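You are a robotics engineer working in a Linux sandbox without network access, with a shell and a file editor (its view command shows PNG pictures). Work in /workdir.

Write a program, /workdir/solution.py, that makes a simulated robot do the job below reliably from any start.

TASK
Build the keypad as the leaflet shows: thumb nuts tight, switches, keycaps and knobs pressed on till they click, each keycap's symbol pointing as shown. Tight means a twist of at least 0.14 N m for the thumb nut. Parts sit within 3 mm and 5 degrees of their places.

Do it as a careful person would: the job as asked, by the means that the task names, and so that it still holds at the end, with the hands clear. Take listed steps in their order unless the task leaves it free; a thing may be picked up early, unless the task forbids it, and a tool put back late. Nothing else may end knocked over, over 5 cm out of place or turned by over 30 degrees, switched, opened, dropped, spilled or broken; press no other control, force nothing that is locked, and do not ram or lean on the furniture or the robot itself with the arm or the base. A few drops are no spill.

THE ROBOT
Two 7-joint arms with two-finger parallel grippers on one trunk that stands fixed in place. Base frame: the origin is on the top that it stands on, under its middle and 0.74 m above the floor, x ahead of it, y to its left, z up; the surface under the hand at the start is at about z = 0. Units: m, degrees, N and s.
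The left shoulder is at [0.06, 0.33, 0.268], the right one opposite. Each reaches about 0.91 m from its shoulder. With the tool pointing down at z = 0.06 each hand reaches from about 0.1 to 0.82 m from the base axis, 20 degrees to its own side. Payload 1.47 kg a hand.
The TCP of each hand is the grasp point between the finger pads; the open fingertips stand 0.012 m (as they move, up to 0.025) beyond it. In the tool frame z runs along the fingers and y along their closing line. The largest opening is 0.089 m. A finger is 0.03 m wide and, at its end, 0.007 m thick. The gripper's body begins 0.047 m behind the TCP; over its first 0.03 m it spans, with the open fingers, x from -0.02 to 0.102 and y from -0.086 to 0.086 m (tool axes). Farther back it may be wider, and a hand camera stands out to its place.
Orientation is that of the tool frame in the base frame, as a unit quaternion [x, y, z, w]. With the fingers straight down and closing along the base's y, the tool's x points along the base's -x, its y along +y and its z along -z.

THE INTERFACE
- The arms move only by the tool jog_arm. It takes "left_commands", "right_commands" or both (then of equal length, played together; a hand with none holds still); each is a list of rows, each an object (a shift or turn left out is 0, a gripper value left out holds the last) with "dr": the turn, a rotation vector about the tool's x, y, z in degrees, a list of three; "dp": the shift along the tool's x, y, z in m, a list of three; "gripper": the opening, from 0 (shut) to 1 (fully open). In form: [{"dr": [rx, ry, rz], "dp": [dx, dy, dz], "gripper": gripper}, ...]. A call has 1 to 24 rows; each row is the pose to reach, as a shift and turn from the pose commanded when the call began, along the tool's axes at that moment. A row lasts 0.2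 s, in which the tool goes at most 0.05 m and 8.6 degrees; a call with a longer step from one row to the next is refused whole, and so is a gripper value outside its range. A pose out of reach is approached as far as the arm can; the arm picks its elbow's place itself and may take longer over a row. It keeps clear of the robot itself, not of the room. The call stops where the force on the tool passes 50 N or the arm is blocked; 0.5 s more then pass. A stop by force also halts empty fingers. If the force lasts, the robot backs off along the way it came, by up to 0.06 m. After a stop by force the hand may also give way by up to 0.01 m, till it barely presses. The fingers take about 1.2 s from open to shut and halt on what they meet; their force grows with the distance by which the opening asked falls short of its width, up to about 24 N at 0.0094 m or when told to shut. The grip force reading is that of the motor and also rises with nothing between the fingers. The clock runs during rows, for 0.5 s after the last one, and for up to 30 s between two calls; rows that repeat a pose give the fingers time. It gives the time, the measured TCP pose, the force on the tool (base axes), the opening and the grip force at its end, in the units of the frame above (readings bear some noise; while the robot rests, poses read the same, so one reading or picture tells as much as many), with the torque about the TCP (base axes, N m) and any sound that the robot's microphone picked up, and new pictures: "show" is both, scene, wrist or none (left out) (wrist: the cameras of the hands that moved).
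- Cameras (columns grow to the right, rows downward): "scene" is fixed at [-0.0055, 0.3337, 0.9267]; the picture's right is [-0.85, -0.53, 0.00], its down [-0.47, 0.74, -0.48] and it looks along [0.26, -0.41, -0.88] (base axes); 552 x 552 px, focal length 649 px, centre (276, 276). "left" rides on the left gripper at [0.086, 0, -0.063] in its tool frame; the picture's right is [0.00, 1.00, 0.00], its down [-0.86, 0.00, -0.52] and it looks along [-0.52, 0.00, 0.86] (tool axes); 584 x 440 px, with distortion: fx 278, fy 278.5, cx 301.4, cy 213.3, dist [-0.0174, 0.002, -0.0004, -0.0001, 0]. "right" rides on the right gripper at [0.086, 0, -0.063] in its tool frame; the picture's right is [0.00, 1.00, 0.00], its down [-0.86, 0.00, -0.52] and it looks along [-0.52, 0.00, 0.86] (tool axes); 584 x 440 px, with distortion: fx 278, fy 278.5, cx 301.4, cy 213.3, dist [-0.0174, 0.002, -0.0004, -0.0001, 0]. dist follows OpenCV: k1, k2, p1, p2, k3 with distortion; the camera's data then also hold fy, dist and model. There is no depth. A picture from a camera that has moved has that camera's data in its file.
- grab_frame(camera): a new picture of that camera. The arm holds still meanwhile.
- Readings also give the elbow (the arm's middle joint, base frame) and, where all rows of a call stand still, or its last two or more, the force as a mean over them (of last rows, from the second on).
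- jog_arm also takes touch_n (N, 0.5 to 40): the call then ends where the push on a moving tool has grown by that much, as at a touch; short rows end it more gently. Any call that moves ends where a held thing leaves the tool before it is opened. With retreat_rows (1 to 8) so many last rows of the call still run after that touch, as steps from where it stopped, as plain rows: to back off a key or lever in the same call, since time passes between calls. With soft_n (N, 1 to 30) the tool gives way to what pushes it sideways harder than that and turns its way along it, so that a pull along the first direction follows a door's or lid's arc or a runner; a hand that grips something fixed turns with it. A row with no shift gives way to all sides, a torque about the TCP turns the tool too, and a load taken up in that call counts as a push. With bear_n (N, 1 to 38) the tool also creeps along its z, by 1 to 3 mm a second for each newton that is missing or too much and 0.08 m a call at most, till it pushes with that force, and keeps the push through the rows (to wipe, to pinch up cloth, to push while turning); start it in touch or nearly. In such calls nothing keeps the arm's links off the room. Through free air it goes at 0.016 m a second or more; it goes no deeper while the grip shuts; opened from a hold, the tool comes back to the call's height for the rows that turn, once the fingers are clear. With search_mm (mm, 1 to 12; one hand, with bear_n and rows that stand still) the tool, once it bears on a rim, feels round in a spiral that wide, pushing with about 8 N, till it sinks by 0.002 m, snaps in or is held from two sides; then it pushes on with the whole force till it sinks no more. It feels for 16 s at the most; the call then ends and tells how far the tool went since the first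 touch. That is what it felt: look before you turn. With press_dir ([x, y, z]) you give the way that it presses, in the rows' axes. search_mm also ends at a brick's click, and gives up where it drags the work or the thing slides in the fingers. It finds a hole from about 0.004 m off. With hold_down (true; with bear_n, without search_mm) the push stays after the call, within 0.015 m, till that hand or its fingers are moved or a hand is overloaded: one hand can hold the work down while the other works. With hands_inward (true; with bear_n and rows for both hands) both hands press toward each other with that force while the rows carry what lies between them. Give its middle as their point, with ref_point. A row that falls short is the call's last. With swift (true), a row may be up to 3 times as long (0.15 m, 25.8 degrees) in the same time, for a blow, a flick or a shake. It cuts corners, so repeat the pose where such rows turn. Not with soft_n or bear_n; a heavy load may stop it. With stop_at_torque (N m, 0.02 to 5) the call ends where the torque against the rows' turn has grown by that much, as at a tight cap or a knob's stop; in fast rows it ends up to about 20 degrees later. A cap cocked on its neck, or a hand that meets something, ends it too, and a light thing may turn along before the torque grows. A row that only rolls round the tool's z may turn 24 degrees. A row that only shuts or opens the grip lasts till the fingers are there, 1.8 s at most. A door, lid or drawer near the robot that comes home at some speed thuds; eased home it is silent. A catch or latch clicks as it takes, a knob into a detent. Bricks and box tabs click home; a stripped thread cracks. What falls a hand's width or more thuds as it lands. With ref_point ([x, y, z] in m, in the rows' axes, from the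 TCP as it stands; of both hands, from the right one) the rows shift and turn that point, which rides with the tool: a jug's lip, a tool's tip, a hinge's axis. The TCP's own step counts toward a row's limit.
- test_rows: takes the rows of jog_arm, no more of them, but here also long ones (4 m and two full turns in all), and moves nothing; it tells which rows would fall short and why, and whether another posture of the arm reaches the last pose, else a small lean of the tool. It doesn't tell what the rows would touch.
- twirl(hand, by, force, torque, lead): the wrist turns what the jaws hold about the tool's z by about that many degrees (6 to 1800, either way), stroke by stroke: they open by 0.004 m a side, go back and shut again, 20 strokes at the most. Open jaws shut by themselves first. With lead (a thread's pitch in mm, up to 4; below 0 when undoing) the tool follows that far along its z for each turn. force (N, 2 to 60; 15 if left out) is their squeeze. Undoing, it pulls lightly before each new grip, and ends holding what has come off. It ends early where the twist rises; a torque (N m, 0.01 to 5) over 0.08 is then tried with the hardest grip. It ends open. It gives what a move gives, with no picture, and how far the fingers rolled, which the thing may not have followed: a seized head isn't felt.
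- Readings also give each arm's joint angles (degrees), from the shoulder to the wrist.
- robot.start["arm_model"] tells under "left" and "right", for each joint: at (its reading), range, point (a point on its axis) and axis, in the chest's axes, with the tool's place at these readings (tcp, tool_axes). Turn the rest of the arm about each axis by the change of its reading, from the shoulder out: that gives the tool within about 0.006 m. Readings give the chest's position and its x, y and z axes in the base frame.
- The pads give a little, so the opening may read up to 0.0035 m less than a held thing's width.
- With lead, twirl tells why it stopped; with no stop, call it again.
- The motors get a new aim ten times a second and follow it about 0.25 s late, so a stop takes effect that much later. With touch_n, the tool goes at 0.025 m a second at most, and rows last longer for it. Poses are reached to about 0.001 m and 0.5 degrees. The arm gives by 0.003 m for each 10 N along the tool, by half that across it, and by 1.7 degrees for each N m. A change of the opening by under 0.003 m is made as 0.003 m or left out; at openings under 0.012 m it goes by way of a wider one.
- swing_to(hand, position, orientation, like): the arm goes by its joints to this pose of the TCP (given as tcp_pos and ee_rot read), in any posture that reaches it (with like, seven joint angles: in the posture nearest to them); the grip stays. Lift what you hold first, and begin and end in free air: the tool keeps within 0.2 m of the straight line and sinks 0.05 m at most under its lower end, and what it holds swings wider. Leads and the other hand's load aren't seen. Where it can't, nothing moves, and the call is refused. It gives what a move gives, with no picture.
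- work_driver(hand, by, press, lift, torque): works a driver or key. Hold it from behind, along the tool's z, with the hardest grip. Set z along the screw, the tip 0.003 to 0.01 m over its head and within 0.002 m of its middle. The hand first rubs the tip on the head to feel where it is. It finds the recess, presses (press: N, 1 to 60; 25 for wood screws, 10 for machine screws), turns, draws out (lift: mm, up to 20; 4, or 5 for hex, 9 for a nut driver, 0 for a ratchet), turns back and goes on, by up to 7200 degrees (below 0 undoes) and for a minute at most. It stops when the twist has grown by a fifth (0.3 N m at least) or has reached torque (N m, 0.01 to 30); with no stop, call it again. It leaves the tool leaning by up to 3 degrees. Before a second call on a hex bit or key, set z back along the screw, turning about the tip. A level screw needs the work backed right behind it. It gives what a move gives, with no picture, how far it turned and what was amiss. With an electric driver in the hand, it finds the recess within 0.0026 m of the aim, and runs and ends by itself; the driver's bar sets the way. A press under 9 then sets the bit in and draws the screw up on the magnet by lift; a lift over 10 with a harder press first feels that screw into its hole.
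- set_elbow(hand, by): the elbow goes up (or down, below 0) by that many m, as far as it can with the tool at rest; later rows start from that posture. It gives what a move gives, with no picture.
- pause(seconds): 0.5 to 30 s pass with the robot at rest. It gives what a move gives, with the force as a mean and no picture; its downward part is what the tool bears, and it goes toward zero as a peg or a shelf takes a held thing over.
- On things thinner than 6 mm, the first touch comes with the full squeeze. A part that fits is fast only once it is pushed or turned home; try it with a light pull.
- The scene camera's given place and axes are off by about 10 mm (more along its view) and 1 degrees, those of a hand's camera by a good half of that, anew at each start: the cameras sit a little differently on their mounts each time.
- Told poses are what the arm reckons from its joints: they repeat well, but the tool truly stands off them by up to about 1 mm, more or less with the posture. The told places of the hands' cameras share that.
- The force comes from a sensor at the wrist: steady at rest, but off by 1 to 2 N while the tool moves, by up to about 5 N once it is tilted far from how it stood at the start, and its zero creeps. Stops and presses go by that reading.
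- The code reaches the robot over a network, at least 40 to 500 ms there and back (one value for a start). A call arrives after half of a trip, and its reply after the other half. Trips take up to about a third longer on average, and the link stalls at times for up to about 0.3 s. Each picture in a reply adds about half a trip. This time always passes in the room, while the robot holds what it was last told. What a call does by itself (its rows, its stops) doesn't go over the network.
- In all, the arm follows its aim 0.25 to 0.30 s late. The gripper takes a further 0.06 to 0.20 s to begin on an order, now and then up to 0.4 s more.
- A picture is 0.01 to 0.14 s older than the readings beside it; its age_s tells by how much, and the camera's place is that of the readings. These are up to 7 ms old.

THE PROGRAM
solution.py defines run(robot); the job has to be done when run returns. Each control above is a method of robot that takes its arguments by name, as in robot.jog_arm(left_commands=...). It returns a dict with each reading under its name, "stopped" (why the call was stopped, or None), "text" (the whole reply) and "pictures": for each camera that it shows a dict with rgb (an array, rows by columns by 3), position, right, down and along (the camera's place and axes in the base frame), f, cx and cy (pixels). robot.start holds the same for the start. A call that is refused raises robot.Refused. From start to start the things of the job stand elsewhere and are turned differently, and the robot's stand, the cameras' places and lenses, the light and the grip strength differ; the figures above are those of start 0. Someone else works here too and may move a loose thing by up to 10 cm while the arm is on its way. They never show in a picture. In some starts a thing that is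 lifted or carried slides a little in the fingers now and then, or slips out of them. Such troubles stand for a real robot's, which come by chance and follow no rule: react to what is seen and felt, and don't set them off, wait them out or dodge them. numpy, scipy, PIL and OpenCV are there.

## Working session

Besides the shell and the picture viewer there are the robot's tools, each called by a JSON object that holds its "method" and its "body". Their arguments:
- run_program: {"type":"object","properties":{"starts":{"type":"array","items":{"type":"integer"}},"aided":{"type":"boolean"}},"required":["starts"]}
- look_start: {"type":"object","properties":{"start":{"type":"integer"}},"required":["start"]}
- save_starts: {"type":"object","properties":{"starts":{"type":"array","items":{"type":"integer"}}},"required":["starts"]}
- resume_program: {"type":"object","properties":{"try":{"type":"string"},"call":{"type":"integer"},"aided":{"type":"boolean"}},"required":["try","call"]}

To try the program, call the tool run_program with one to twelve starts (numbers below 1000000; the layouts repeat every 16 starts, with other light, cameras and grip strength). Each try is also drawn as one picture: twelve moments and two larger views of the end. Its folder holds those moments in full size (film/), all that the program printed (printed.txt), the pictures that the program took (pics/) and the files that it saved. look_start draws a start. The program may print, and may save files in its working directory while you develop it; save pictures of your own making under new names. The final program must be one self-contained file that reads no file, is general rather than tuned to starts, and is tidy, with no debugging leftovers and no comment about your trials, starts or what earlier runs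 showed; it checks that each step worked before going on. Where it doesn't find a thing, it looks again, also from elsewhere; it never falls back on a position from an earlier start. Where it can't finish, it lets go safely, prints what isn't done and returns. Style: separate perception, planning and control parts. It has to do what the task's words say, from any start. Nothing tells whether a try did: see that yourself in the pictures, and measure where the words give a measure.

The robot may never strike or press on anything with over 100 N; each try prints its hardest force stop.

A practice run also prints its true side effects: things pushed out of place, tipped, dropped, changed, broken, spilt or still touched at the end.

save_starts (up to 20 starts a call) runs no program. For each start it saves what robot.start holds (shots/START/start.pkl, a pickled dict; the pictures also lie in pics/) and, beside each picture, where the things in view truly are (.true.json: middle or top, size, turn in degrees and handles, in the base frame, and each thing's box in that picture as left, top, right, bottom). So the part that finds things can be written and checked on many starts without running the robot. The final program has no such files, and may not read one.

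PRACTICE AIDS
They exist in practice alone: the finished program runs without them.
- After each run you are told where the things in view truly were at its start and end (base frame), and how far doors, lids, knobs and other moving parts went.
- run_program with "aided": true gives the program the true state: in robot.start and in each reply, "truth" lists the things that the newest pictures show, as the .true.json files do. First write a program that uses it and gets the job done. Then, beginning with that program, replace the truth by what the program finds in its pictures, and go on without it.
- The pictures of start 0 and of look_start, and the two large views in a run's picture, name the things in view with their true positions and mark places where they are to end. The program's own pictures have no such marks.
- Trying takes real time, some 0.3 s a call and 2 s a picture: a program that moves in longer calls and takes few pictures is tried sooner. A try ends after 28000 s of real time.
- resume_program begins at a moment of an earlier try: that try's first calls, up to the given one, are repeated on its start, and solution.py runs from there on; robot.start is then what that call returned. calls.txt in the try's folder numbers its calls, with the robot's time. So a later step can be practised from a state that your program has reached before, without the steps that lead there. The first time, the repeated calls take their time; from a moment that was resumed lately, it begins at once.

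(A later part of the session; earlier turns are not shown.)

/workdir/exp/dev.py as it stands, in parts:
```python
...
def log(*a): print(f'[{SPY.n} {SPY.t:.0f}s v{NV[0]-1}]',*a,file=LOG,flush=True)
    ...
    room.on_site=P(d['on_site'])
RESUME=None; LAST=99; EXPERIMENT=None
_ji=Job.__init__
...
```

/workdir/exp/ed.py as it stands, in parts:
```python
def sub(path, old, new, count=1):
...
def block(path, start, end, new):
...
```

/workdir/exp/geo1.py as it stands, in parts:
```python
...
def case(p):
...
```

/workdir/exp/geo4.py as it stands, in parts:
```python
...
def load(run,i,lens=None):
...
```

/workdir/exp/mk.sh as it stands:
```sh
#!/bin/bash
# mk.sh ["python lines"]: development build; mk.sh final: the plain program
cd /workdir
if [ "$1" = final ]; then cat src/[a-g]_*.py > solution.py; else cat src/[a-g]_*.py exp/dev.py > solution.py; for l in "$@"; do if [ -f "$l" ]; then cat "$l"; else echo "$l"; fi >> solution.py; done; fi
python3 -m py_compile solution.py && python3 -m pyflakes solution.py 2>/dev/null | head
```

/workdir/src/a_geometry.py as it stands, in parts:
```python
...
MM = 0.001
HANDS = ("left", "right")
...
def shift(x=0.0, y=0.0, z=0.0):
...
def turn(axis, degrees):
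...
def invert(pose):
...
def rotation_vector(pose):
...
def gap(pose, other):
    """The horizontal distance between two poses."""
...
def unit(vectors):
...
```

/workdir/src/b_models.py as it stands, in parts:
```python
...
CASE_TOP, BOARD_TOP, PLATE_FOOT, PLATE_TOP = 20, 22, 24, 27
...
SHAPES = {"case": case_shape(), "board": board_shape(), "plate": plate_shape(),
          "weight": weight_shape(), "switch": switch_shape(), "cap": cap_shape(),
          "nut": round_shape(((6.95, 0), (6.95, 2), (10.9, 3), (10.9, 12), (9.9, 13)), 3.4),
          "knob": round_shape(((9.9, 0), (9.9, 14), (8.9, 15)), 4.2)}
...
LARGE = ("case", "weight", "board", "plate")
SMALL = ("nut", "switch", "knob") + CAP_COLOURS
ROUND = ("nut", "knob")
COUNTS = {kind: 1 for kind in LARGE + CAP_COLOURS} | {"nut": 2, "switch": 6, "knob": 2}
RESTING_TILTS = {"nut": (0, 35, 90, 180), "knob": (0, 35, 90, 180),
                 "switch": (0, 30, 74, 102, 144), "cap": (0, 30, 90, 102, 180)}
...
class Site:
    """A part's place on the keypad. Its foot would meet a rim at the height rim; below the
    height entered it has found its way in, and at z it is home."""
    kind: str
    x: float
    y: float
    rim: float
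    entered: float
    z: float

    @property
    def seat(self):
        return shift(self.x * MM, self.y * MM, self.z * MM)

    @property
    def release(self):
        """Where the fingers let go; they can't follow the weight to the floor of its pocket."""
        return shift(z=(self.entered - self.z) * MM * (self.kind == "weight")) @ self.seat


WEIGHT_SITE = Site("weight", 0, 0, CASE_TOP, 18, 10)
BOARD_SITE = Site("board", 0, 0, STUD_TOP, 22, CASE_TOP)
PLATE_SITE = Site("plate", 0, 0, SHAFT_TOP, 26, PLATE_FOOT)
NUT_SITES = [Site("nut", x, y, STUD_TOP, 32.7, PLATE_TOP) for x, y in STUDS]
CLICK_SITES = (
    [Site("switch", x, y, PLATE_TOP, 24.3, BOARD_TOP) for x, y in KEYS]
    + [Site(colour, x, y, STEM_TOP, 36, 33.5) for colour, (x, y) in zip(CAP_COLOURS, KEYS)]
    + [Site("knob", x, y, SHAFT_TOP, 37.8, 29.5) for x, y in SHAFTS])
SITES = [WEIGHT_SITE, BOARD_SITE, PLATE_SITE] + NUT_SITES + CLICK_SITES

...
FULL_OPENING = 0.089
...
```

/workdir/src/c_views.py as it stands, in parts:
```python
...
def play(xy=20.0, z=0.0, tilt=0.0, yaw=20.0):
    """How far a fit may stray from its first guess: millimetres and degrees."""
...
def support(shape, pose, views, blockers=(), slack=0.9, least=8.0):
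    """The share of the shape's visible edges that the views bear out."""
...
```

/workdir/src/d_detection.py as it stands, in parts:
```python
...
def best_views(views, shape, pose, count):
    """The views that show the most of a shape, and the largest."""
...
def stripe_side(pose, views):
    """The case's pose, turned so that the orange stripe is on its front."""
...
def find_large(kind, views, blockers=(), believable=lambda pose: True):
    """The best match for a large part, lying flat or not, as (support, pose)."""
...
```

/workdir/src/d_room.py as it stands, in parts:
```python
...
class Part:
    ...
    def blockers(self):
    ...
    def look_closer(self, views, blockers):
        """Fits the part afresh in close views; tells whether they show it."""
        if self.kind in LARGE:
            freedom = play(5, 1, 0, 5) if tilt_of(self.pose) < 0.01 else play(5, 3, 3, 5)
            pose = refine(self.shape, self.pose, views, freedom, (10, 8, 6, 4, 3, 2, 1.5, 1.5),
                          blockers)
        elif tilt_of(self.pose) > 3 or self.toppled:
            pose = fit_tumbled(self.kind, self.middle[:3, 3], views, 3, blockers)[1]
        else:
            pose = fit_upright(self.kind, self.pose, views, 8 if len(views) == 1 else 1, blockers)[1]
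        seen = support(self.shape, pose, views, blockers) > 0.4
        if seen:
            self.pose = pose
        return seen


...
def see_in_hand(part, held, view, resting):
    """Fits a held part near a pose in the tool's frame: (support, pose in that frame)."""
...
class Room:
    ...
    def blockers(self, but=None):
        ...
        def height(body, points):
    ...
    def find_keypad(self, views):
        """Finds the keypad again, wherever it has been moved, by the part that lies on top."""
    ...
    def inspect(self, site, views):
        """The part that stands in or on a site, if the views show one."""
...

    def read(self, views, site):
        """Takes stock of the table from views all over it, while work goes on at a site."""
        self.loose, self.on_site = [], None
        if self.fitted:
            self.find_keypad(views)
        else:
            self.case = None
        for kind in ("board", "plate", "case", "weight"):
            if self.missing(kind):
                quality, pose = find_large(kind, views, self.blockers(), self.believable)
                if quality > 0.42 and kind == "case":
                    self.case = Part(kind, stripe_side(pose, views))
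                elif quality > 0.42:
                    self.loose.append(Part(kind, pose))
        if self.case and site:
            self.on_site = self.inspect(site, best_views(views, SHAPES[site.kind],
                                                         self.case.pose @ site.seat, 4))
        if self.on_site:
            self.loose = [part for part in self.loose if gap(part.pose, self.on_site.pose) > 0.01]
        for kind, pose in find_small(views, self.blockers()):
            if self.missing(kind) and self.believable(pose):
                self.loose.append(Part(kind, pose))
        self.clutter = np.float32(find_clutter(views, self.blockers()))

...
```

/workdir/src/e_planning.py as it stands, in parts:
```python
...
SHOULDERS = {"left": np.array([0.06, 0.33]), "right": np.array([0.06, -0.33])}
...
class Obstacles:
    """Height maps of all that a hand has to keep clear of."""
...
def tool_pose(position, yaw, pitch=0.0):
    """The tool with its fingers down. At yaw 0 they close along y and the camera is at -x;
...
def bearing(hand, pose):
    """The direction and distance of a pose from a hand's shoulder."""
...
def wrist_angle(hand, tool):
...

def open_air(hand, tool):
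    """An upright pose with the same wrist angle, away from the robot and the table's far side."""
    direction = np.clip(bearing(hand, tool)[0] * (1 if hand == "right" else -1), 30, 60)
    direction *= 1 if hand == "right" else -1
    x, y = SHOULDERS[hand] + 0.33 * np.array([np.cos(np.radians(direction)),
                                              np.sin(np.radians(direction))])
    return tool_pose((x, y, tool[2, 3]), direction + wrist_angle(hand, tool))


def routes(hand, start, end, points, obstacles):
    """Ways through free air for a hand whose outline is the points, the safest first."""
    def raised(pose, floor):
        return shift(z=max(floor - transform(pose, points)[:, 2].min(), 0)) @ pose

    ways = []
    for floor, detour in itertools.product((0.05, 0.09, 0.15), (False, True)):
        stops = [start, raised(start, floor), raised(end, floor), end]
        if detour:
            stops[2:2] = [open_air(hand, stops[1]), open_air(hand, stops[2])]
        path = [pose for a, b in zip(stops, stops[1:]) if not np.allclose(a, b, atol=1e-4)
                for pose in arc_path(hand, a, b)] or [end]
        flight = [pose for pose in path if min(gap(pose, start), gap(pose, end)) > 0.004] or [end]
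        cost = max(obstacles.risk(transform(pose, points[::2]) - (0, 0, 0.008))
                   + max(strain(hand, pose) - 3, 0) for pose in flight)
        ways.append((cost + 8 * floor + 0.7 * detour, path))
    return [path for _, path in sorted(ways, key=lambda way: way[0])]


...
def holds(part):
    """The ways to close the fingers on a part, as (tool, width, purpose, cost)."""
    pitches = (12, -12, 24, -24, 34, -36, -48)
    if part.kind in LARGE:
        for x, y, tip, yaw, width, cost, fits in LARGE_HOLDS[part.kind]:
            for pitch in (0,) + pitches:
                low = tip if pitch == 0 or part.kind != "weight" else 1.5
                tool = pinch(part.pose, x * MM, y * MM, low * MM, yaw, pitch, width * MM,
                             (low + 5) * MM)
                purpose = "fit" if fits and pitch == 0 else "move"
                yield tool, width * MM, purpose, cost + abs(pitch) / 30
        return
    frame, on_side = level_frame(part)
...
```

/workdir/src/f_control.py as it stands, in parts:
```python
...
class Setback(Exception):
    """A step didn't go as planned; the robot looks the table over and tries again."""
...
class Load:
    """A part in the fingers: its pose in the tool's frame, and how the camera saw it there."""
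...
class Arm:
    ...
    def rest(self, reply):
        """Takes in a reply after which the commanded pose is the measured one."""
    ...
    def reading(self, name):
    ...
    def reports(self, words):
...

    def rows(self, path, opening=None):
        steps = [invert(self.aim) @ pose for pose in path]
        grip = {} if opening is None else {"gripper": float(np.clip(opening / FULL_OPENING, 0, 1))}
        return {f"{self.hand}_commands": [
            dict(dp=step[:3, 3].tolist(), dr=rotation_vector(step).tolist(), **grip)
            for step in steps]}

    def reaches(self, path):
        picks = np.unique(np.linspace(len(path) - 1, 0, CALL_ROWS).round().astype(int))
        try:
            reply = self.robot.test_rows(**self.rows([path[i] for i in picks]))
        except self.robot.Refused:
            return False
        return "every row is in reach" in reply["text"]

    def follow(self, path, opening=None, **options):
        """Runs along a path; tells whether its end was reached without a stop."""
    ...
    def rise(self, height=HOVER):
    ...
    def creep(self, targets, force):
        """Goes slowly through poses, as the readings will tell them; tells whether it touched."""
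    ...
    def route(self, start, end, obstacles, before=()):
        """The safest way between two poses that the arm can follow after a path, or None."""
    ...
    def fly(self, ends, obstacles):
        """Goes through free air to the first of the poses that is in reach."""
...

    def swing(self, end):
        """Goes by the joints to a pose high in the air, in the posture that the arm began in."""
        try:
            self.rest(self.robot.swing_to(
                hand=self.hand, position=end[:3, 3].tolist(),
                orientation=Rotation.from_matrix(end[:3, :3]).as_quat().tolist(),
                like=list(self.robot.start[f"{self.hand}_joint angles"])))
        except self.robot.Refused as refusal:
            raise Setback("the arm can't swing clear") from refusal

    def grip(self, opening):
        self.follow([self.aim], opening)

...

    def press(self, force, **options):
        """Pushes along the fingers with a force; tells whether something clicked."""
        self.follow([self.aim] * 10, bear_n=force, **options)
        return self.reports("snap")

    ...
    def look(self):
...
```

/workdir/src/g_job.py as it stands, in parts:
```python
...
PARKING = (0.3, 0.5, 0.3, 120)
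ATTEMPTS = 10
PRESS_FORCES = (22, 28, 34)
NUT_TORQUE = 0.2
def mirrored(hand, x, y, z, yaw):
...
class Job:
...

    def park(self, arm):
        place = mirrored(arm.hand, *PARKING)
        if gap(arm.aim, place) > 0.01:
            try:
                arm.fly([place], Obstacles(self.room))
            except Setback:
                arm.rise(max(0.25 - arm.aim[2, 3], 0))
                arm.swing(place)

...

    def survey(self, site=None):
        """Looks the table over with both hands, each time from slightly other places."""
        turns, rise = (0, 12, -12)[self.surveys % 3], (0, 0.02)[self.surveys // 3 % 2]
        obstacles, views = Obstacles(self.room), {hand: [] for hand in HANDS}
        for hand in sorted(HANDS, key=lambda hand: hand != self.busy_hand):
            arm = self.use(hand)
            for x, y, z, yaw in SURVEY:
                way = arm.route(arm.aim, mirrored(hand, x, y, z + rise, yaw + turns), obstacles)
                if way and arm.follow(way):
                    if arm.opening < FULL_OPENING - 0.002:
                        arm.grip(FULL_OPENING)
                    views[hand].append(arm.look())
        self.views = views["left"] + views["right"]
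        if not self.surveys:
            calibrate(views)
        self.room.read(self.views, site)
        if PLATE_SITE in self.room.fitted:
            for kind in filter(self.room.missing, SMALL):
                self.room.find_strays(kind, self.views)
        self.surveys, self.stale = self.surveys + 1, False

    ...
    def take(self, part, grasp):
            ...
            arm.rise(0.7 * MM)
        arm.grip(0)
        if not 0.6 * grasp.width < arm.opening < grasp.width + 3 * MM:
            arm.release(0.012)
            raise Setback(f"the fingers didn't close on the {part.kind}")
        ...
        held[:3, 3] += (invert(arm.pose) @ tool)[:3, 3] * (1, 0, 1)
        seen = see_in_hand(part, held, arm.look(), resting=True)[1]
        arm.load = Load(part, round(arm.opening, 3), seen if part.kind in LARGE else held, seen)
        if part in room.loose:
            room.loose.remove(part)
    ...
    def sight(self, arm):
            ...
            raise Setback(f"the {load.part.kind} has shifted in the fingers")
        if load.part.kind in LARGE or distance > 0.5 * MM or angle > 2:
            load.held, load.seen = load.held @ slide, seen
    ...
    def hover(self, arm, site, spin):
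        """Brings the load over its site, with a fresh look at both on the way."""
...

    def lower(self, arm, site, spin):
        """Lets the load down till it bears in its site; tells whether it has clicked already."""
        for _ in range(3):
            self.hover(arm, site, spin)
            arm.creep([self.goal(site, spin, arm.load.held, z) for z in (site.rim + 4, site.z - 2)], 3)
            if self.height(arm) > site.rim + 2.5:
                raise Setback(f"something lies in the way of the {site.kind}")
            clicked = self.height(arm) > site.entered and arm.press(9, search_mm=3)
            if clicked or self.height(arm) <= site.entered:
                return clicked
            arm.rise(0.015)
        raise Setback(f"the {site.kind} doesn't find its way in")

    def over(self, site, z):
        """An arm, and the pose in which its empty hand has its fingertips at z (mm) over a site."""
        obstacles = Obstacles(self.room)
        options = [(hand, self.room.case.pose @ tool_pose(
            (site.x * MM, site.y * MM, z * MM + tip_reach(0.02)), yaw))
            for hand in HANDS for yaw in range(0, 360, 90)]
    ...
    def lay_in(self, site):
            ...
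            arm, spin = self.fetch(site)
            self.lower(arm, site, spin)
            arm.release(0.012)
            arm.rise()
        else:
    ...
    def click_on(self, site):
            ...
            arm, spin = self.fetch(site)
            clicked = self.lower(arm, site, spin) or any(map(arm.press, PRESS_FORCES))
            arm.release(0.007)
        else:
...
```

```bash
cd /workdir
python3 - <<'EOF'
import sys; sys.path.insert(0,'exp')
from ed import *
block('f_control.py','    def rows(','    def reaches(','''    def rows(self, path, opening=None):
        """Rows for a path; their turns run on past half a turn without a jump."""
        grip = {} if opening is None else {"gripper": float(np.clip(opening / FULL_OPENING, 0, 1))}
        rows, last = [], np.zeros(3)
        for step in (invert(self.aim) @ pose for pose in path):
            vector = rotation_vector(step)
            options = vector + np.outer((0, -360, 360), unit(vector))
            last = options[np.argmin(np.linalg.norm(options - last, axis=1))]
            rows.append(dict(dp=step[:3, 3].tolist(), dr=last.tolist(), **grip))
        return {f"{self.hand}_commands": rows}

''')
block('f_control.py','    def swing(','    def grip(','''    @property
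    def twisted(self):
        """Whether the elbow has wandered so far aside that the joints may run out."""
        joints = self.reading("joint angles")
        return abs(joints[2]) > 70 or abs(joints[4]) > 40

    def swing(self, end):
        """Goes by the joints to an upright pose high in the air, with the elbow straight up."""
        side = 1 if self.hand == "left" else -1
        like = [-side * bearing(self.hand, end)[0], -30, 0, 145, 0, 65,
                side * (wrist_angle(self.hand, end) - 180)]
        try:
            self.rest(self.robot.swing_to(
                hand=self.hand, position=end[:3, 3].tolist(), like=[float(angle) for angle in like],
                orientation=Rotation.from_matrix(end[:3, :3]).as_quat().tolist()))
        except self.robot.Refused as refusal:
            raise Setback("the arm can't swing clear") from refusal

''')
sub('f_control.py','''    def press(self, force, **options):''','''    def press(self, force):''')
sub('f_control.py','bear_n=force, **options)','bear_n=force)')
block('e_planning.py','def open_air','def routes','''def open_air(hand, tool, z):
    """An upright pose with about the same wrist angle, away from the robot and the far side."""
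    side = 1 if hand == "right" else -1
    direction = side * np.clip(side * bearing(hand, tool)[0], 30, 60)
    x, y = SHOULDERS[hand] + 0.33 * turn("z", direction)[:2, 0]
    return tool_pose((x, y, z), direction + np.clip(wrist_angle(hand, tool), 30, 330))


''')
sub('e_planning.py','[open_air(hand, stops[1]), open_air(hand, stops[2])]','[open_air(hand, stop, stop[2, 3]) for stop in stops[1:3]]')
block('g_job.py','    def park(','    def survey(','''    def straighten(self, arm):
        """Takes an empty hand high into the open air, and sets its arm's posture right."""
        place = open_air(arm.hand, arm.aim, 0.22)
        if not arm.follow(arm.route(arm.aim, place, Obstacles(self.room)) or []) or arm.aim[2, 3] < 0.2:
            arm.rise(max(0.22 - arm.aim[2, 3], 0))
        arm.swing(place)

    def park(self, arm):
        place = mirrored(arm.hand, *PARKING)
        if gap(arm.aim, place) > 0.01:
            obstacles = Obstacles(self.room)
            if not arm.route(arm.aim, place, obstacles):
                self.straighten(arm)
            arm.fly([place], obstacles)

    def use(self, hand):
        """The arm of that hand, in a good posture and with the other one out of its way."""
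        arm, self.busy_hand = self.arms[hand], hand
        self.park(self.arms[HANDS[hand == "left"]])
        if arm.twisted:
            self.straighten(arm)
        return arm

''')
block('d_room.py','    def read(','        for kind, pose in find_small','''    def add_large(self, kinds, views):
        for kind in filter(self.missing, kinds):
            quality, pose = find_large(kind, views, self.blockers(), self.believable)
            if quality > 0.42 and kind == "case":
                self.case = Part(kind, stripe_side(pose, views))
            elif quality > 0.42:
                self.loose.append(Part(kind, pose))

    def read(self, views, site):
        """Takes stock of the table from views all over it, while work goes on at a site."""
        self.loose, self.on_site = [], None
        if self.fitted:
            self.find_keypad(views)
        else:
            self.case = None
            self.add_large(("board", "plate", "case"), views)
        if self.case and site:
            near = best_views(views, SHAPES[site.kind], self.case.pose @ site.seat, 4)
            self.on_site = self.inspect(site, near)
        self.add_large(("board", "plate") if self.fitted else ("weight",), views)
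''')
sub('d_room.py','''        seen = support(self.shape, pose, views, blockers) > 0.4
''','''        before, now = (support(self.shape, pose, [view], blockers) for view in (views[0], views[-1]))
        seen = now > max(0.36, 0.6 * before)
''')
sub('d_room.py','''    if part.kind in LARGE:
        freedom, reaches = play(5, 3, 5, 5)''','''    if part.kind in WIDE:
        freedom, reaches = play(5, 3, 5, 5)''')
sub('b_models.py','''ROUND = ("nut", "knob")
''','''ROUND = ("nut", "knob")
WIDE = ("case", "board", "plate")
''')
sub('b_models.py','Site("weight", 0, 0, CASE_TOP, 18, 10)','Site("weight", 0, 0, CASE_TOP, 18, 11)')
sub('g_job.py','''        seen = see_in_hand(part, held, arm.look(), resting=True)[1]
        arm.load = Load(part, round(arm.opening, 3), seen if part.kind in LARGE else held, seen)
''','''        quality, seen = see_in_hand(part, held, arm.look(), resting=True)
        if quality < 0.3 and grasp.purpose == "fit":
            arm.release(0.012)
            raise Setback(f"the {part.kind} doesn't sit right in the fingers")
        arm.load = Load(part, round(arm.opening, 3), seen if part.kind in WIDE else held, seen)
''')
sub('g_job.py','if load.part.kind in LARGE or distance','if load.part.kind in WIDE or distance')
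block('g_job.py','    def lower(','    def over(','''    def lower(self, arm, site, spin):
        """Lets the load down till it bears in its site; on a rim, it feels round for the way in."""
        self.hover(arm, site, spin)
        for aside in FEELING:
            def goal(z):
                return self.goal(site, spin, arm.load.held, z) @ shift(*np.multiply(aside, MM))

            arm.creep([goal(site.rim + 2.5), goal(site.z - 2)], 3)
            if self.height(arm) > site.rim + 2.5:
                raise Setback(f"something lies in the way of the {site.kind}")
            if self.height(arm) > site.entered:
                arm.creep([shift(z=(site.z - 2 - self.height(arm)) * MM) @ arm.pose], 7)
            if self.height(arm) <= site.entered:
                return
            arm.rise((site.rim + 3 - self.height(arm)) * MM)
        raise Setback(f"the {site.kind} doesn't find its way in")

''')
sub('g_job.py','''            clicked = self.lower(arm, site, spin) or any(map(arm.press, PRESS_FORCES))
''','''            self.lower(arm, site, spin)
            clicked = arm.reports("snap") or any(map(arm.press, PRESS_FORCES))
''')
sub('g_job.py','''ATTEMPTS = 10
''','''# Offsets in mm, along the tool's x and y, at which a part is tried in its site.
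FEELING = ((0, 0), (0.8, 0), (-0.8, 0), (0, 0.8), (0, -0.8), (1.6, 0), (-1.6, 0), (0.8, 0.8),
           (-0.8, -0.8), (0.8, -0.8), (-0.8, 0.8))
ATTEMPTS = 10
''')
sub('exp/dev.py',"RESUME=None;","ATTEMPTS=4; RESUME=None;")
sub('exp/dev.py',"log('  short',re.sub(r'\\s+',' ',r['text'])[:170])","log('  short',re.sub(r'row [\\d, ]+ \\(','(',re.sub(r'\\s+',' ',r['text']))[:130])")
EOF
exp/mk.sh
```

```text
(no output)
```

{"method": "run_program", "body": {"starts": [10,1], "aided": true}}

```text
start 10: the program ran to its end; ended at 523 s after 384 calls; force stops 0; side effects: none; picture: runs/022_start10/film.png
truly, at the start (base frame, m): keypad case middle [0.304, -0.13, 0.017], turned -89.0 degrees; brass weight middle [0.341, 0.097, 0.005], turned 5.0 degrees; circuit board middle [0.161, 0.061, 0.01], turned -126.0 degrees; switch plate middle [0.435, -0.205, 0.016], turned -90.0 degrees; thumb nut middle [0.219, -0.315, 0.007], turned -77.0 degrees; thumb nut middle [0.197, -0.084, 0.007], turned -128.0 degrees; key switch middle [0.306, -0.304, 0.008], turned -48.0 degrees; key switch middle [0.374, -0.072, 0.008], turned -44.0 degrees; key switch middle [0.264, 0.062, 0.008], turned -88.0 degrees; key switch middle [0.29, 0.018, 0.008], turned -114.0 degrees; key switch middle [0.104, 0.198, 0.008], turned 161.0 degrees; key switch middle [0.267, 0.152, 0.008], turned 1.0 degrees; red keycap middle [0.433, -0.404, 0.006], turned 35.0 degrees; green keycap middle [0.145, -0.195, 0.006], turned 129.0 degrees; yellow keycap middle [0.358, -0.34, 0.006], turned -61.0 degrees; white keycap middle [0.199, -0.406, 0.006], turned 21.0 degrees
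truly, at the end (base frame, m): keypad case middle [0.304, -0.129, 0.017], turned -89.0 degrees; circuit board middle [0.304, -0.129, 0.03], turned -89.0 degrees; switch plate middle [0.304, -0.129, 0.025], turned -89.0 degrees; thumb nut middle [0.219, -0.315, 0.007], turned -77.0 degrees; thumb nut middle [0.303, -0.045, 0.036], turned 51.0 degrees; key switch middle [0.306, -0.304, 0.008], turned -48.0 degrees; key switch middle [0.374, -0.072, 0.008], turned -44.0 degrees; key switch middle [0.264, 0.062, 0.008], turned -88.0 degrees; key switch middle [0.29, 0.018, 0.008], turned -114.0 degrees; key switch middle [0.104, 0.198, 0.008], turned 161.0 degrees; key switch middle [0.267, 0.152, 0.008], turned 1.0 degrees; red keycap middle [0.433, -0.404, 0.006], turned 35.0 degrees; green keycap middle [0.145, -0.195, 0.006], turned 129.0 degrees; yellow keycap middle [0.358, -0.34, 0.006], turned -61.0 degrees; white keycap middle [0.199, -0.406, 0.006], turned 21.0 degrees; blue keycap middle [0.107, -0.061, 0.006], turned 154.0 degrees
Trying again, as the nut isn't in its place.
Trying again, as the nut isn't in its place.
Trying again, as the nut isn't in its place.
Trying again, as the nut isn't in its place.
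Not done: a thumb nut, a thumb nut, tightening the thumb nuts, a switch, a switch, a switch, a switch, a switch, a switch, a red keycap, a green keycap, a yellow keycap, a white keycap, a blue keycap, a purple keycap, a knob, a knob

start 1: the program ran to its end; ended at 365 s after 265 calls; force stops 0; side effects: none; picture: runs/022_start1/film.png
truly, at the start (base frame, m): keypad case middle [0.349, -0.055, 0.017], turned -90.0 degrees; brass weight middle [0.136, 0.133, 0.005], turned 129.0 degrees; circuit board middle [0.35, 0.186, 0.01], turned 32.0 degrees; switch plate middle [0.452, -0.149, 0.016], turned -91.0 degrees; thumb nut middle [0.171, -0.182, 0.007], turned -31.0 degrees; thumb nut middle [0.115, -0.184, 0.007], turned 94.0 degrees; key switch middle [0.209, -0.004, 0.008], turned 88.0 degrees; key switch middle [0.085, -0.001, 0.008], turned 20.0 degrees; key switch middle [0.089, 0.206, 0.008], turned 60.0 degrees; key switch middle [0.122, -0.139, 0.008], turned -74.0 degrees; key switch middle [0.162, 0.023, 0.008], turned 57.0 degrees; key switch middle [0.206, 0.093, 0.008], turned -30.0 degrees; red keycap middle [0.074, -0.185, 0.006], turned 25.0 degrees; green keycap middle [0.236, 0.054, 0.006], turned 71.0 degrees; yellow keycap middle [0.354, -0.345, 0.006], turned 15.0 degrees; white keycap middle [0.205, -0.055, 0.006], turned 165.0 degrees
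truly, at the end (base frame, m): keypad case middle [0.349, -0.056, 0.017], turned -90.0 degrees; circuit board middle [0.35, -0.056, 0.03], turned -90.0 degrees; switch plate middle [0.253, 0.158, 0.002], turned -15.0 degrees; thumb nut middle [0.171, -0.182, 0.007], turned -31.0 degrees; thumb nut middle [0.115, -0.184, 0.007], turned 94.0 degrees; key switch middle [0.209, -0.004, 0.008], turned 88.0 degrees; key switch middle [0.085, -0.001, 0.008], turned 20.0 degrees; key switch middle [0.089, 0.206, 0.008], turned 60.0 degrees; key switch middle [0.122, -0.139, 0.008], turned -74.0 degrees; key switch middle [0.162, 0.023, 0.008], turned 57.0 degrees; key switch middle [0.206, 0.093, 0.008], turned -30.0 degrees; red keycap middle [0.074, -0.185, 0.006], turned 25.0 degrees; green keycap middle [0.236, 0.054, 0.006], turned 71.0 degrees; yellow keycap middle [0.354, -0.345, 0.006], turned 15.0 degrees; white keycap middle [0.205, -0.055, 0.006], turned 165.0 degrees; blue keycap middle [0.242, -0.233, 0.006], turned 148.0 degrees
Trying again, as the keypad isn't where it was.
Trying again, as the arm was stopped on its way.
Trying again, as the plate slipped out of the fingers.
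Trying again, as the plate doesn't find its way in.
Not done: the plate, a look at what the large parts hid, a thumb nut, a thumb nut, tightening the thumb nuts, a switch, a switch, a switch, a switch, a switch, a switch, a red keycap, a green keycap, a yellow keycap, a white keycap, a blue keycap, a purple keycap, a knob, a knob
```

```bash
cd /workdir; cat runs/022_start10/log.txt | cut -c1-230 | head -80
```

```text
[0 0s v-1] STEP 0 place_case None call 0
[55 56s v15] SURVEY 1 cpu 28 views 16 case [ 303.68 -129.45   -0.36  -89.09] missing {} odd [('plate', array([ 434.92, -204.68,   13.79,   -0.  ,   -0.  ,  -89.94]))]
[55 56s v15] STEP 1 lay_in ('weight', 0, 0) call 55
[56 56s v15] CHOOSE weight [340.41  97.07   0.7    4.83] right fit cost 0.5 head 5 wrist 308 tilt 0 open 40 spin 0 J [-21.4, -36.2, 55.2, 135.8, 31.0, 69.9, 101.3]
[61 93s v16]   closer weight True sup 0.91 d [ 0.11 -0.18 -0.79 -0.   -0.   -0.1 ] z -0.1 col 1.00 true d[0.47 0.09 1.19] yaw 5.0 tilt 0
[64 95s v17]   closer weight True sup 0.87 d [ 1.53  0.12 -0.77  0.    0.    0.19] z -0.9 col 1.00 true d[-1.04 -0.16  1.96] yaw 5.0 tilt 0
[65 98s v17]    jog_a r {'touch_n': 4} z 27.6 F [0.3, 0.1, 0.2] w 39.7  []
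[67 99s v18]   inhand weight rest sup 0.71 d(tool) [-0.72 -0.14  0.  ] [-0.    0.   -0.47] true d[-1.85  0.11  1.97] yaw 5.0 tilt 0
[72 105s v19]   inhand weight air sup 0.82 d(tool) [ 1.32  0.07 -1.38] [0.47 0.46 0.29] true d[-0.27  0.65 -0.22] yaw -89.0 tilt 1
[72 105s v19]   track True sup 0.91 d [ 0.24  0.17  0.62 -0.  ] z 0.3
[73 107s v19]    jog_a r {'touch_n': 3} z 45.5 F [0.2, 0.0, 0.4] w 26.0 part [-0.2  -0.31 17.45  0.34 -0.02 -0.07] ['stopped in row 7 (right hand): touch']
[76 109s v20]   inspect weight [-0.14 -0.1  -0.82 -0.14 -0.72  0.19] sup 0.88 col 1.00 true d[ 0.24 -0.51  0.66] yaw -89.0 tilt 0
[76 109s v20] STEP 2 lay_in ('board', 0, 0) call 76
[79 114s v20]    swing r {} z 219.6 F [0.2, -0.1, -0.1] w 37.5  []
[80 114s v20] CHOOSE board [ 160.74   60.99   -0.58 -126.07] right fit cost 0.1 head -126 wrist 156 tilt 0 open 52 spin 0 J [39.4, -27.1, 0.0, 144.2, -0.1, 62.7, -51.5]
[84 120s v21]   closer board True sup 0.94 d [-0.32 -0.22  0.23  0.   -0.    0.19] z -0.3 col 0.84 true d[ 0.25 -0.38  1.24] yaw -126.0 tilt 0
[87 122s v22]   closer board True sup 0.94 d [-0.05  0.05  0.2   0.    0.   -0.03] z -0.1 col 0.84 true d[ 0.18 -0.39  1.04] yaw -126.0 tilt 0
[88 124s v22]    jog_a r {'touch_n': 4} z 31.8 F [0.2, -0.1, 0.2] w 51.5  []
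[90 126s v23]   inhand board rest sup 0.94 d(tool) [-0.17  0.07 -0.26] [-0.41  0.47  0.07] true d[ 0.89 -0.4   1.09] yaw -126.0 tilt 0
[94 129s v24]   inhand board air sup 0.93 d(tool) [ 0.03 -0.    0.01] [ 0.04 -0.02  0.02] true d[0.42 0.21 0.53] yaw -89.0 tilt 0
[94 129s v24]   track True sup 0.95 d [ 0.69 -0.44 -0.8   0.05] z -0.5
[97 134s v24]    jog_a r {'touch_n': 3} z 51.9 F [0.0, -0.2, 0.5] w 38.1 part [-0.24  0.68 20.35  0.12  0.04 -0.08] ['stopped in row 9 (right hand): touch']
[100 136s v25]   inspect board [-0.34  0.53  0.18  0.11 -0.16 -0.15] sup 0.89 col 0.88 true d[0.06 0.   1.26] yaw -89.0 tilt 0
[100 136s v25] STEP 3 lay_in ('plate', 0, 0) call 100
[101 136s v25] CHOOSE plate [ 434.92 -204.68   13.79  -89.94] right fit cost 0.1 head -90 wrist 252 tilt 0 open 72 spin 0 J [29.5, -24.1, 3.5, 162.0, 1.8, 42.4, -59.7]
[105 142s v26]   closer plate True sup 0.95 d [ 0.07 -0.25  0.34  0.    0.    0.1 ] z 14.1 col 0.68 true d[ 0.33 -0.26  0.37] yaw -90.0 tilt 0
[108 143s v27]   closer plate True sup 0.92 d [-0.06  0.34  0.25  0.    0.   -0.03] z 14.4 col 0.68 true d[-0.01 -0.32  0.12] yaw -90.0 tilt 0
[109 146s v27]    jog_a r {'touch_n': 4} z 34.1 F [0.0, 0.2, 0.1] w 71.6  []
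[111 148s v28]   inhand plate rest sup 0.90 d(tool) [-0.34 -0.03  0.13] [ 0.07 -0.13 -0.13] true d[ 0.2  -0.01  0.25] yaw -90.0 tilt 0
[115 150s v29]   inhand plate air sup 0.89 d(tool) [ 0.01 -0.04  0.01] [ 0.04 -0.01  0.01] true d[ 0.34  0.08 -0.84] yaw -89.0 tilt 0
[115 150s v29]   track True sup 0.64 d [-0.63  0.73  1.21 -0.11] z 0.7
[118 154s v29]    jog_a r {'touch_n': 3} z 54.1 F [0.1, -0.1, -0.9] w 58.0 part [ 0.21 -0.12 33.58 -0.1   0.02  0.09] ['stopped in row 7 (right hand): touch']
[119 156s v29]    jog_a r {'touch_n': 7} z 43.5 F [-0.8, -0.4, 1.5] w 58.0 part [-0.26  0.22 22.98 -0.02 -0.06  0.09] []
[122 158s v30]   inspect plate [-0.28  0.12 -1.14  0.07  0.    0.09] sup 0.94 col 0.68 true d[-0.26 -0.54 -0.03] yaw -89.0 tilt 0
[122 158s v30] STEP 4 g None call 122
[174 208s v46]   track True sup 0.78 d [-0.34 -0.02 -1.16  0.15] z -0.5
[174 208s v46] SURVEY 2 cpu 10 views 16 case [ 304.12 -129.4    -0.5   -89.01] missing {} odd []
[174 208s v46] STEP 5 start_nut ('nut', -84, 0) call 174
[177 221s v46]    swing l {} z 219.9 F [-0.3, 0.2, 0.5] w 88.7  []
[178 221s v46] CHOOSE nut [196.92 -83.72  -0.77  -0.  ] left fit cost 0.0 head 90 wrist 162 tilt 0 open 36 spin 90 J [40.4, -27.0, 2.1, 143.9, 1.3, 63.1, 138.8]
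[182 228s v47]   closer nut True sup 0.73 d [ 0.    0.73  0.59  0.    0.   -0.  ] z -0.2 col 1.00 true d[ 0.08 -1.01  0.68] yaw -128.0 tilt 0
[185 230s v48]   closer nut True sup 0.74 d [ 0.03 -0.11  0.08  0.    0.   -0.  ] z -0.1 col 0.56 true d[ 0.05 -0.9   0.6 ] yaw -128.0 tilt 0
[186 233s v48]    jog_a l {'touch_n': 4} z 28.4 F [-0.4, 0.2, 0.4] w 36.0  []
[188 234s v49]   inhand nut rest sup 0.85 d(tool) [ 0.79 -0.07 -0.  ] [-0. -0.  0.] true d[-0.07 -0.17  0.6 ] yaw -128.0 tilt 0
[193 238s v50]   inhand nut air sup 0.89 d(tool) [-0.01  0.07 -0.23] [-0.28 -0.7   0.  ] true d[ 0.01  0.1  -0.33] yaw -127.0 tilt 0
[193 238s v50]   track True sup 0.92 d [-0.09  0.18 -0.04 -0.26] z -0.5
[194 240s v50]    jog_a l {'touch_n': 3} z 59.7 F [-0.2, 0.3, -0.3] w 22.0 part [-84.27  -0.78  31.83   0.08  -0.08  89.92] ['stopped in row 6 (left hand): touch']
[195 300s v50]    twirl l {'by': 900.0, 'torque': 0.2} z 60.1 F [-0.4, -0.1, 0.3] w 34.1  ['fingers rolled: 900.0', 'strokes: 7']
[200 303s v51]   track True sup 0.87 d [-0.59 -0.62 -0.22  0.04] z -0.8
[200 303s v51]   inspect nut none
[200 303s v51] SETBACK the nut isn't in its place
[253 356s v67]   track True sup 0.84 d [-0.08 -0.01  0.04  0.14] z -0.7
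[253 356s v67]   inspect nut [-0.03 -0.    3.66  0.    0.   -0.  ] sup 0.69 col 1.00 true d[ 0.68 -0.39 -0.44] yaw 51.0 tilt 0
[253 356s v67] SURVEY 3 cpu 11 views 16 case [ 303.66 -128.64   -0.72  -89.09] missing {} odd []
[257 369s v68]   track True sup 0.99 d [-0.09  0.47  0.23  0.02] z -0.5
[257 369s v68]   inspect nut none
[257 369s v68] SETBACK the nut isn't in its place
[261 374s v68]    swing r {} z 220.1 F [0.1, 0.2, 0.0] w 31.9  []
[313 427s v84]   track True sup 0.84 d [ 0.08 -0.42  0.04 -0.01] z -0.5
[313 427s v84]   inspect nut [0.03 0.11 3.76 0.   0.   0.  ] sup 0.66 col 1.00 true d[ 0.53 -0.33 -0.81] yaw 51.0 tilt 0
[313 427s v84] SURVEY 4 cpu 11 views 16 case [ 303.72 -128.63   -0.45  -89.07] missing {} odd []
[316 440s v84]    swing l {} z 219.6 F [-0.3, 0.1, 0.5] w 88.7  []
[320 447s v85]   track True sup 0.90 d [-0.01  0.03 -0.44 -0.19] z -0.9
[320 447s v85]   inspect nut none
[320 447s v85] SETBACK the nut isn't in its place
[352 481s v93]    swing r {} z 219.6 F [0.2, -0.2, -0.1] w 88.7  []
[376 503s v101]   track True sup 0.80 d [ 0.31 -0.01  0.28  0.19] z -0.6
[376 503s v101]   inspect nut [ 0.13  0.1   3.7   0.   -0.    0.  ] sup 0.73 col 1.00 true d[ 0.51  0.07 -0.59] yaw 51.0 tilt 0
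[376 503s v101] SURVEY 5 cpu 12 views 16 case [ 303.75 -128.93   -0.61  -89.07] missing {} odd []
[380 516s v102]   track True sup 0.99 d [ 0.02  0.2   0.2  -0.08] z -0.4
[380 516s v102]   inspect nut none
[380 516s v102] SETBACK the nut isn't in its place
[384 522s v102] END real 465 cpu 79
```

```bash
cd /workdir && cat runs/022_start1/log.txt | cut -c1-230 | sed -n 9,90p
```

```text
[74 109s v19]   inhand weight air sup 0.81 d(tool) [-0.46  0.13  0.24] [ 0.18 -0.74 -0.51] true d[ 0.58  0.05 -0.06] yaw 90.0 tilt 0
[74 109s v19]   track True sup 0.63 d [-0.5   0.61 -0.45 -0.17] z -0.1
[75 111s v19]    jog_a l {'touch_n': 3} z 49.4 F [0.0, 0.0, -1.7] w 26.0 part [ -0.12   0.33  20.89   0.01  -0.07 179.75] ['stopped in row 5 (left hand): touch']
[76 112s v19]    jog_a l {'touch_n': 7} z 48.8 F [0.1, 0.0, -0.4] w 26.0 part [  0.76   0.45  20.29   0.26   0.17 179.91] ['stopped in row 3 (left hand): touch']
[78 115s v19]    jog_a l {'touch_n': 3} z 48.9 F [-0.1, 0.0, -0.1] w 26.0 part [  0.56   0.45  20.39   0.26   0.17 179.75] ['stopped in row 4 (left hand): touch']
[79 116s v19]    jog_a l {'touch_n': 7} z 48.8 F [-0.1, 0.2, 0.3] w 26.0 part [  0.46   0.45  20.29   0.26   0.17 179.91] ['stopped in row 3 (left hand): touch']
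[81 118s v19]    jog_a l {'touch_n': 3} z 49.4 F [0.1, -0.2, -1.8] w 26.0 part [ -0.98   0.19  20.89  -0.07  -0.15 179.91] ['stopped in row 4 (left hand): touch']
[82 119s v19]    jog_a l {'touch_n': 7} z 49.1 F [0.0, -0.7, -0.1] w 26.0 part [  0.02   0.49  20.59  -0.07  -0.15 179.91] ['stopped in row 3 (left hand): touch']
[84 122s v19]    jog_a l {'touch_n': 3} z 44.9 F [0.1, -0.2, -1.7] w 26.0 part [   0.26   -0.75   16.39    0.25    0.17 -179.6 ] ['stopped in row 5 (left hand): touch']
[87 124s v20]   inspect weight [-0.87 -0.5  -1.37  0.32  0.92 -0.29] sup 0.88 col 1.00 true d[ 0.46 -1.19  1.6 ] yaw 90.0 tilt 0
[87 124s v20] STEP 2 lay_in ('board', 0, 0) call 87
[88 124s v20] CHOOSE board [349.86 185.16  -0.04  31.72] left fit cost 0.9 head 32 wrist 52 tilt 0 open 52 spin 0 J [33.4, 13.0, 20.1, 124.6, -6.1, 43.0, -32.6]
[92 129s v21]   closer board True sup 0.90 d [ 0.85  0.1  -0.8   0.    0.    0.06] z -0.8 col 0.88 true d[-0.53  0.31  1.74] yaw 32.0 tilt 0
[95 131s v22]   closer board True sup 0.89 d [ 0.1   0.05  0.06  0.    0.   -0.01] z -0.8 col 0.86 true d[-0.59  0.21  1.67] yaw 32.0 tilt 0
[96 134s v22]    jog_a l {'touch_n': 4} z 31.1 F [0.0, -0.2, -0.2] w 51.7  []
[98 135s v23]   inhand board rest sup 0.90 d(tool) [ 0.1  -0.16 -0.15] [-0.35 -0.02 -0.1 ] true d[-0.38  0.11  1.47] yaw 32.0 tilt 0
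[103 146s v24]   inhand board air sup 0.86 d(tool) [ 0.12 -0.01  0.04] [-0.05 -0.01 -0.01] true d[-0.12  0.7   0.47] yaw -90.0 tilt 0
[103 146s v24]   track True sup 0.63 d [ 0.97 -0.07  1.15 -0.22] z 1.0
[106 152s v24]    jog_a l {'touch_n': 3} z 52.3 F [-0.3, 0.0, 0.4] w 38.0 part [ 0.71  0.49 19.1  -0.25 -0.2   0.06] ['stopped in row 9 (left hand): touch']
[109 154s v25]   inspect board [ 0.79  0.22 -1.03  0.29 -0.15  0.22] sup 0.83 col 0.88 true d[0.84 0.36 0.9 ] yaw -90.0 tilt 0
[109 154s v25] STEP 3 lay_in ('plate', 0, 0) call 109
[113 160s v25] CHOOSE plate [ 451.23 -148.85   14.82  -90.69] right fit cost 0.5 head -91 wrist 244 tilt 0 open 72 spin 0 J [-32.1, -36.8, -2.5, 137.5, -1.4, 79.3, -93.8]
[117 165s v26]   closer plate True sup 0.87 d [ 0.79  1.15 -0.49  0.    0.    0.06] z 14.3 col 0.68 true d[-0.37  0.65  0.17] yaw -91.0 tilt 0
[120 168s v27]   closer plate True sup 0.89 d [-0.22 -0.16 -0.08  0.   -0.    0.02] z 14.2 col 0.68 true d[-0.21  0.43  0.25] yaw -91.0 tilt 0
[121 170s v27]    jog_a r {'touch_n': 4} z 34.7 F [-1.0, 0.3, 0.1] w 72.0  []
[123 172s v28]   inhand plate rest sup 0.94 d(tool) [0.01 0.06 0.24] [-0.32 -0.33  0.02] true d[0.35 0.31 0.49] yaw -91.0 tilt 0
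[127 175s v29]   inhand plate air sup 0.93 d(tool) [ 0.06 -0.02 -0.02] [-0.01  0.01  0.02] true d[-0.33  0.    0.17] yaw -91.0 tilt 0
[127 175s v29]   track False sup 0.28 d [ 0.  0.  0. -0.] z 1.0
[127 175s v29] SETBACK the keypad isn't where it was
[130 179s v29]    jog_a r {} z 52.2 F [-0.6, 0.2, 0.1] w 30.8 part [122.04  95.69  30.31   0.09   0.09   0.23] ['stopped in row 5 (right hand): the held thing left the tool']
[130 179s v29] SETBACK the arm was stopped on its way
[131 180s v29] SETBACK the plate slipped out of the fingers
[162 218s v37]    swing l {} z 220.4 F [0.0, 0.0, -0.4] w 49.6  []
[187 243s v45]   track True sup 0.57 d [ 0.07 -0.35 -1.07  0.44] z -0.0
[187 243s v45]   inspect plate none
[187 243s v45] SURVEY 2 cpu 16 views 16 case [348.64 -55.65  -0.05 -89.67] missing {} odd [('plate', array([ 438.78, -176.7 ,   15.16,    0.  ,   -0.  ,  -92.27]))]
[191 263s v45] CHOOSE plate [ 438.78 -176.7    15.16  -92.27] right fit cost 0.5 head -92 wrist 246 tilt 0 open 72 spin 0 J [-44.1, -36.9, 6.5, 137.3, 3.9, 79.5, -99.9]
[195 269s v46]   closer plate True sup 0.90 d [ 0.25  1.15 -0.92  0.    0.   -0.03] z 14.2 col 0.68 true d[ 0.08 -0.    0.25] yaw -92.0 tilt 0
[198 271s v47]   closer plate True sup 0.82 d [-0.1  -0.29 -0.24 -0.   -0.    0.07] z 14.0 col 0.68 true d[ 0.37 -0.11  0.49] yaw -92.0 tilt 0
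[199 274s v47]    jog_a r {'touch_n': 4} z 34.3 F [-0.8, 0.2, 0.0] w 72.0  []
[201 276s v48]   inhand plate rest sup 0.94 d(tool) [-0.34  0.06 -0.17] [-0.28  0.1  -0.07] true d[-0.04  0.29  0.32] yaw -92.0 tilt 0
[205 279s v49]   inhand plate air sup 0.93 d(tool) [ 0.04 -0.02 -0.01] [-0.06 -0.02  0.02] true d[ 0.8  -0.08 -0.59] yaw -90.0 tilt 0
[205 279s v49]   track True sup 0.53 d [-0.34  1.06  0.11  0.46] z 0.1
[208 283s v49]    jog_a r {'touch_n': 3} z 54.9 F [-1.2, 0.2, 0.5] w 58.0 part [ 0.42  0.71 34.53 -0.07  0.    0.07] ['stopped in row 7 (right hand): touch']
[209 284s v49]    jog_a r {'touch_n': 7} z 55.1 F [-1.1, 0.2, -0.5] w 58.0 part [ 0.12  0.61 34.73 -0.07  0.   -0.09] ['stopped in row 3 (right hand): touch']
[211 287s v49]    jog_a r {'touch_n': 3} z 52.3 F [-0.1, 0.1, -0.7] w 58.0 part [ 0.02  0.51 31.93 -0.07  0.   -0.09] ['stopped in row 6 (right hand): touch']
[212 288s v49]    jog_a r {'touch_n': 7} z 49.1 F [-0.7, 0.7, 0.9] w 58.0 part [-0.23  0.64 28.73  0.01 -0.4   0.07] ['stopped in row 4 (right hand): touch']
[214 291s v49]    jog_a r {'touch_n': 3} z 50.3 F [-0.5, -0.1, -0.8] w 58.0 part [-0.07  0.44 29.92  0.01  0.25 -0.09] ['stopped in row 7 (right hand): touch']
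[215 293s v49]    jog_a r {'touch_n': 7} z 49.1 F [-0.9, 0.2, 0.4] w 58.0 part [-0.5   0.8  28.72  0.17  0.08  0.07] ['stopped in row 3 (right hand): touch']
[217 296s v49]    jog_a r {'touch_n': 3} z 49.3 F [-0.5, 0.5, 0.2] w 58.0 part [-0.68  0.34 28.93  0.25  0.    0.24] ['stopped in row 7 (right hand): touch']
[218 297s v49]    jog_a r {'touch_n': 7} z 49.2 F [-0.8, 0.2, 1.0] w 58.0 part [-1.18  0.74 28.83  0.25  0.    0.24] ['stopped in row 3 (right hand): touch']
[220 300s v49]    jog_a r {'touch_n': 3} z 48.9 F [-1.0, -0.1, 1.1] w 58.0 part [-0.33 -0.9  28.52  0.17  0.08  0.07] ['stopped in row 7 (right hand): touch']
[221 301s v49]    jog_a r {'touch_n': 7} z 48.8 F [-1.5, -0.4, 1.1] w 58.0 part [-0.13 -0.8  28.42  0.17  0.08 -0.09] ['stopped in row 3 (right hand): touch']
[223 304s v49]    jog_a r {'touch_n': 3} z 60.0 F [-0.4, -0.4, -0.6] w 58.0 part [-1.9  -0.19 39.63 -0.15 -0.24  0.07] ['stopped in row 4 (right hand): touch']
[224 305s v49]    jog_a r {'touch_n': 7} z 54.6 F [-0.4, -0.6, 0.5] w 58.0 part [-1.55  0.6  34.23 -0.15 -0.08  0.15] ['stopped in row 4 (right hand): touch']
[226 308s v49]    jog_a r {'touch_n': 3} z 54.9 F [-0.8, 0.3, 0.8] w 58.0 part [ 1.78 -0.44 34.53 -0.15  0.09  0.07] ['stopped in row 7 (right hand): touch']
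[227 309s v49]    jog_a r {'touch_n': 7} z 54.9 F [-1.2, 0.4, 1.7] w 58.0 part [ 1.88 -0.54 34.53 -0.15  0.09  0.07] ['stopped in row 3 (right hand): touch']
[229 312s v49]    jog_a r {'touch_n': 3} z 53.2 F [-0.3, 0.0, -0.7] w 58.0 part [-1.03  0.7  32.83 -0.15 -0.4   0.24] ['stopped in row 7 (right hand): touch']
[230 314s v49]    jog_a r {'touch_n': 7} z 51.2 F [-0.4, -0.3, -0.5] w 58.0 part [-1.27  0.29 30.83  0.09 -0.32 -0.09] ['stopped in row 3 (right hand): touch']
[232 316s v49]    jog_a r {'touch_n': 3} z 51.8 F [-0.6, 1.1, -1.5] w 58.0 part [ 0.02 -0.45 31.42  0.34  0.24  0.07] ['stopped in row 7 (right hand): touch']
[233 318s v49]    jog_a r {'touch_n': 7} z 48.6 F [0.0, 2.7, -0.3] w 58.0 part [ 0.16 -0.06 28.22  0.58  0.16 -0.09] ['stopped in row 4 (right hand): touch']
[235 320s v49]    jog_a r {'touch_n': 3} z 59.2 F [-0.4, 0.0, -0.7] w 58.0 part [-0.81  0.04 38.83 -0.31  0.09  0.07] ['stopped in row 4 (right hand): touch']
[236 322s v49]    jog_a r {'touch_n': 7} z 48.3 F [-0.5, 0.0, -0.4] w 58.0 part [-0.55 -0.41 27.93 -0.15 -0.4   0.16] ['stopped in row 6 (right hand): touch']
[238 324s v49]    jog_a r {'touch_n': 3} z 59.6 F [-0.8, -0.1, -0.9] w 58.0 part [ 0.57  2.23 39.23  0.01 -0.08 -0.33] ['stopped in row 4 (right hand): touch']
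[239 326s v49]    jog_a r {'touch_n': 7} z 54.2 F [-0.8, -0.1, 0.3] w 58.0 part [ 0.57  1.63 33.83  0.01 -0.08 -0.33] ['stopped in row 4 (right hand): touch']
[240 327s v49] SETBACK the plate doesn't find its way in
[245 334s v49]    jog_a r {'touch_n': 2} z 32.9 F [-0.4, 0.2, -0.9] w 58.0 part [206.61  -4.71  12.53   0.07  -0.06 -60.61] ['stopped in row 5 (right hand): touch']
[250 341s v49]    jog_a r {'touch_n': 2} z 32.0 F [-0.8, 0.0, -0.7] w 58.0 part [243.86  79.11  11.63   0.02  -0.16  29.16] ['stopped in row 5 (right hand): touch']
[255 348s v49]    jog_a r {'touch_n': 2} z 35.2 F [-0.7, -0.4, 0.3] w 58.0 part [147.83  68.78  14.83   0.23  -0.16 -30.89] ['stopped in row 5 (right hand): touch']
[260 356s v49]    jog_a r {'touch_n': 2} z 21.3 F [-0.6, -0.2, 0.5] w 58.0 part [-215.01  -94.28    0.93    0.22    0.2    74.2 ] ['stopped in row 9 (right hand): touch']
[262 359s v49] SET DOWN plate [252.46 158.38   0.     0.     0.   -15.01] 
[265 365s v49] END real 342 cpu 49
```

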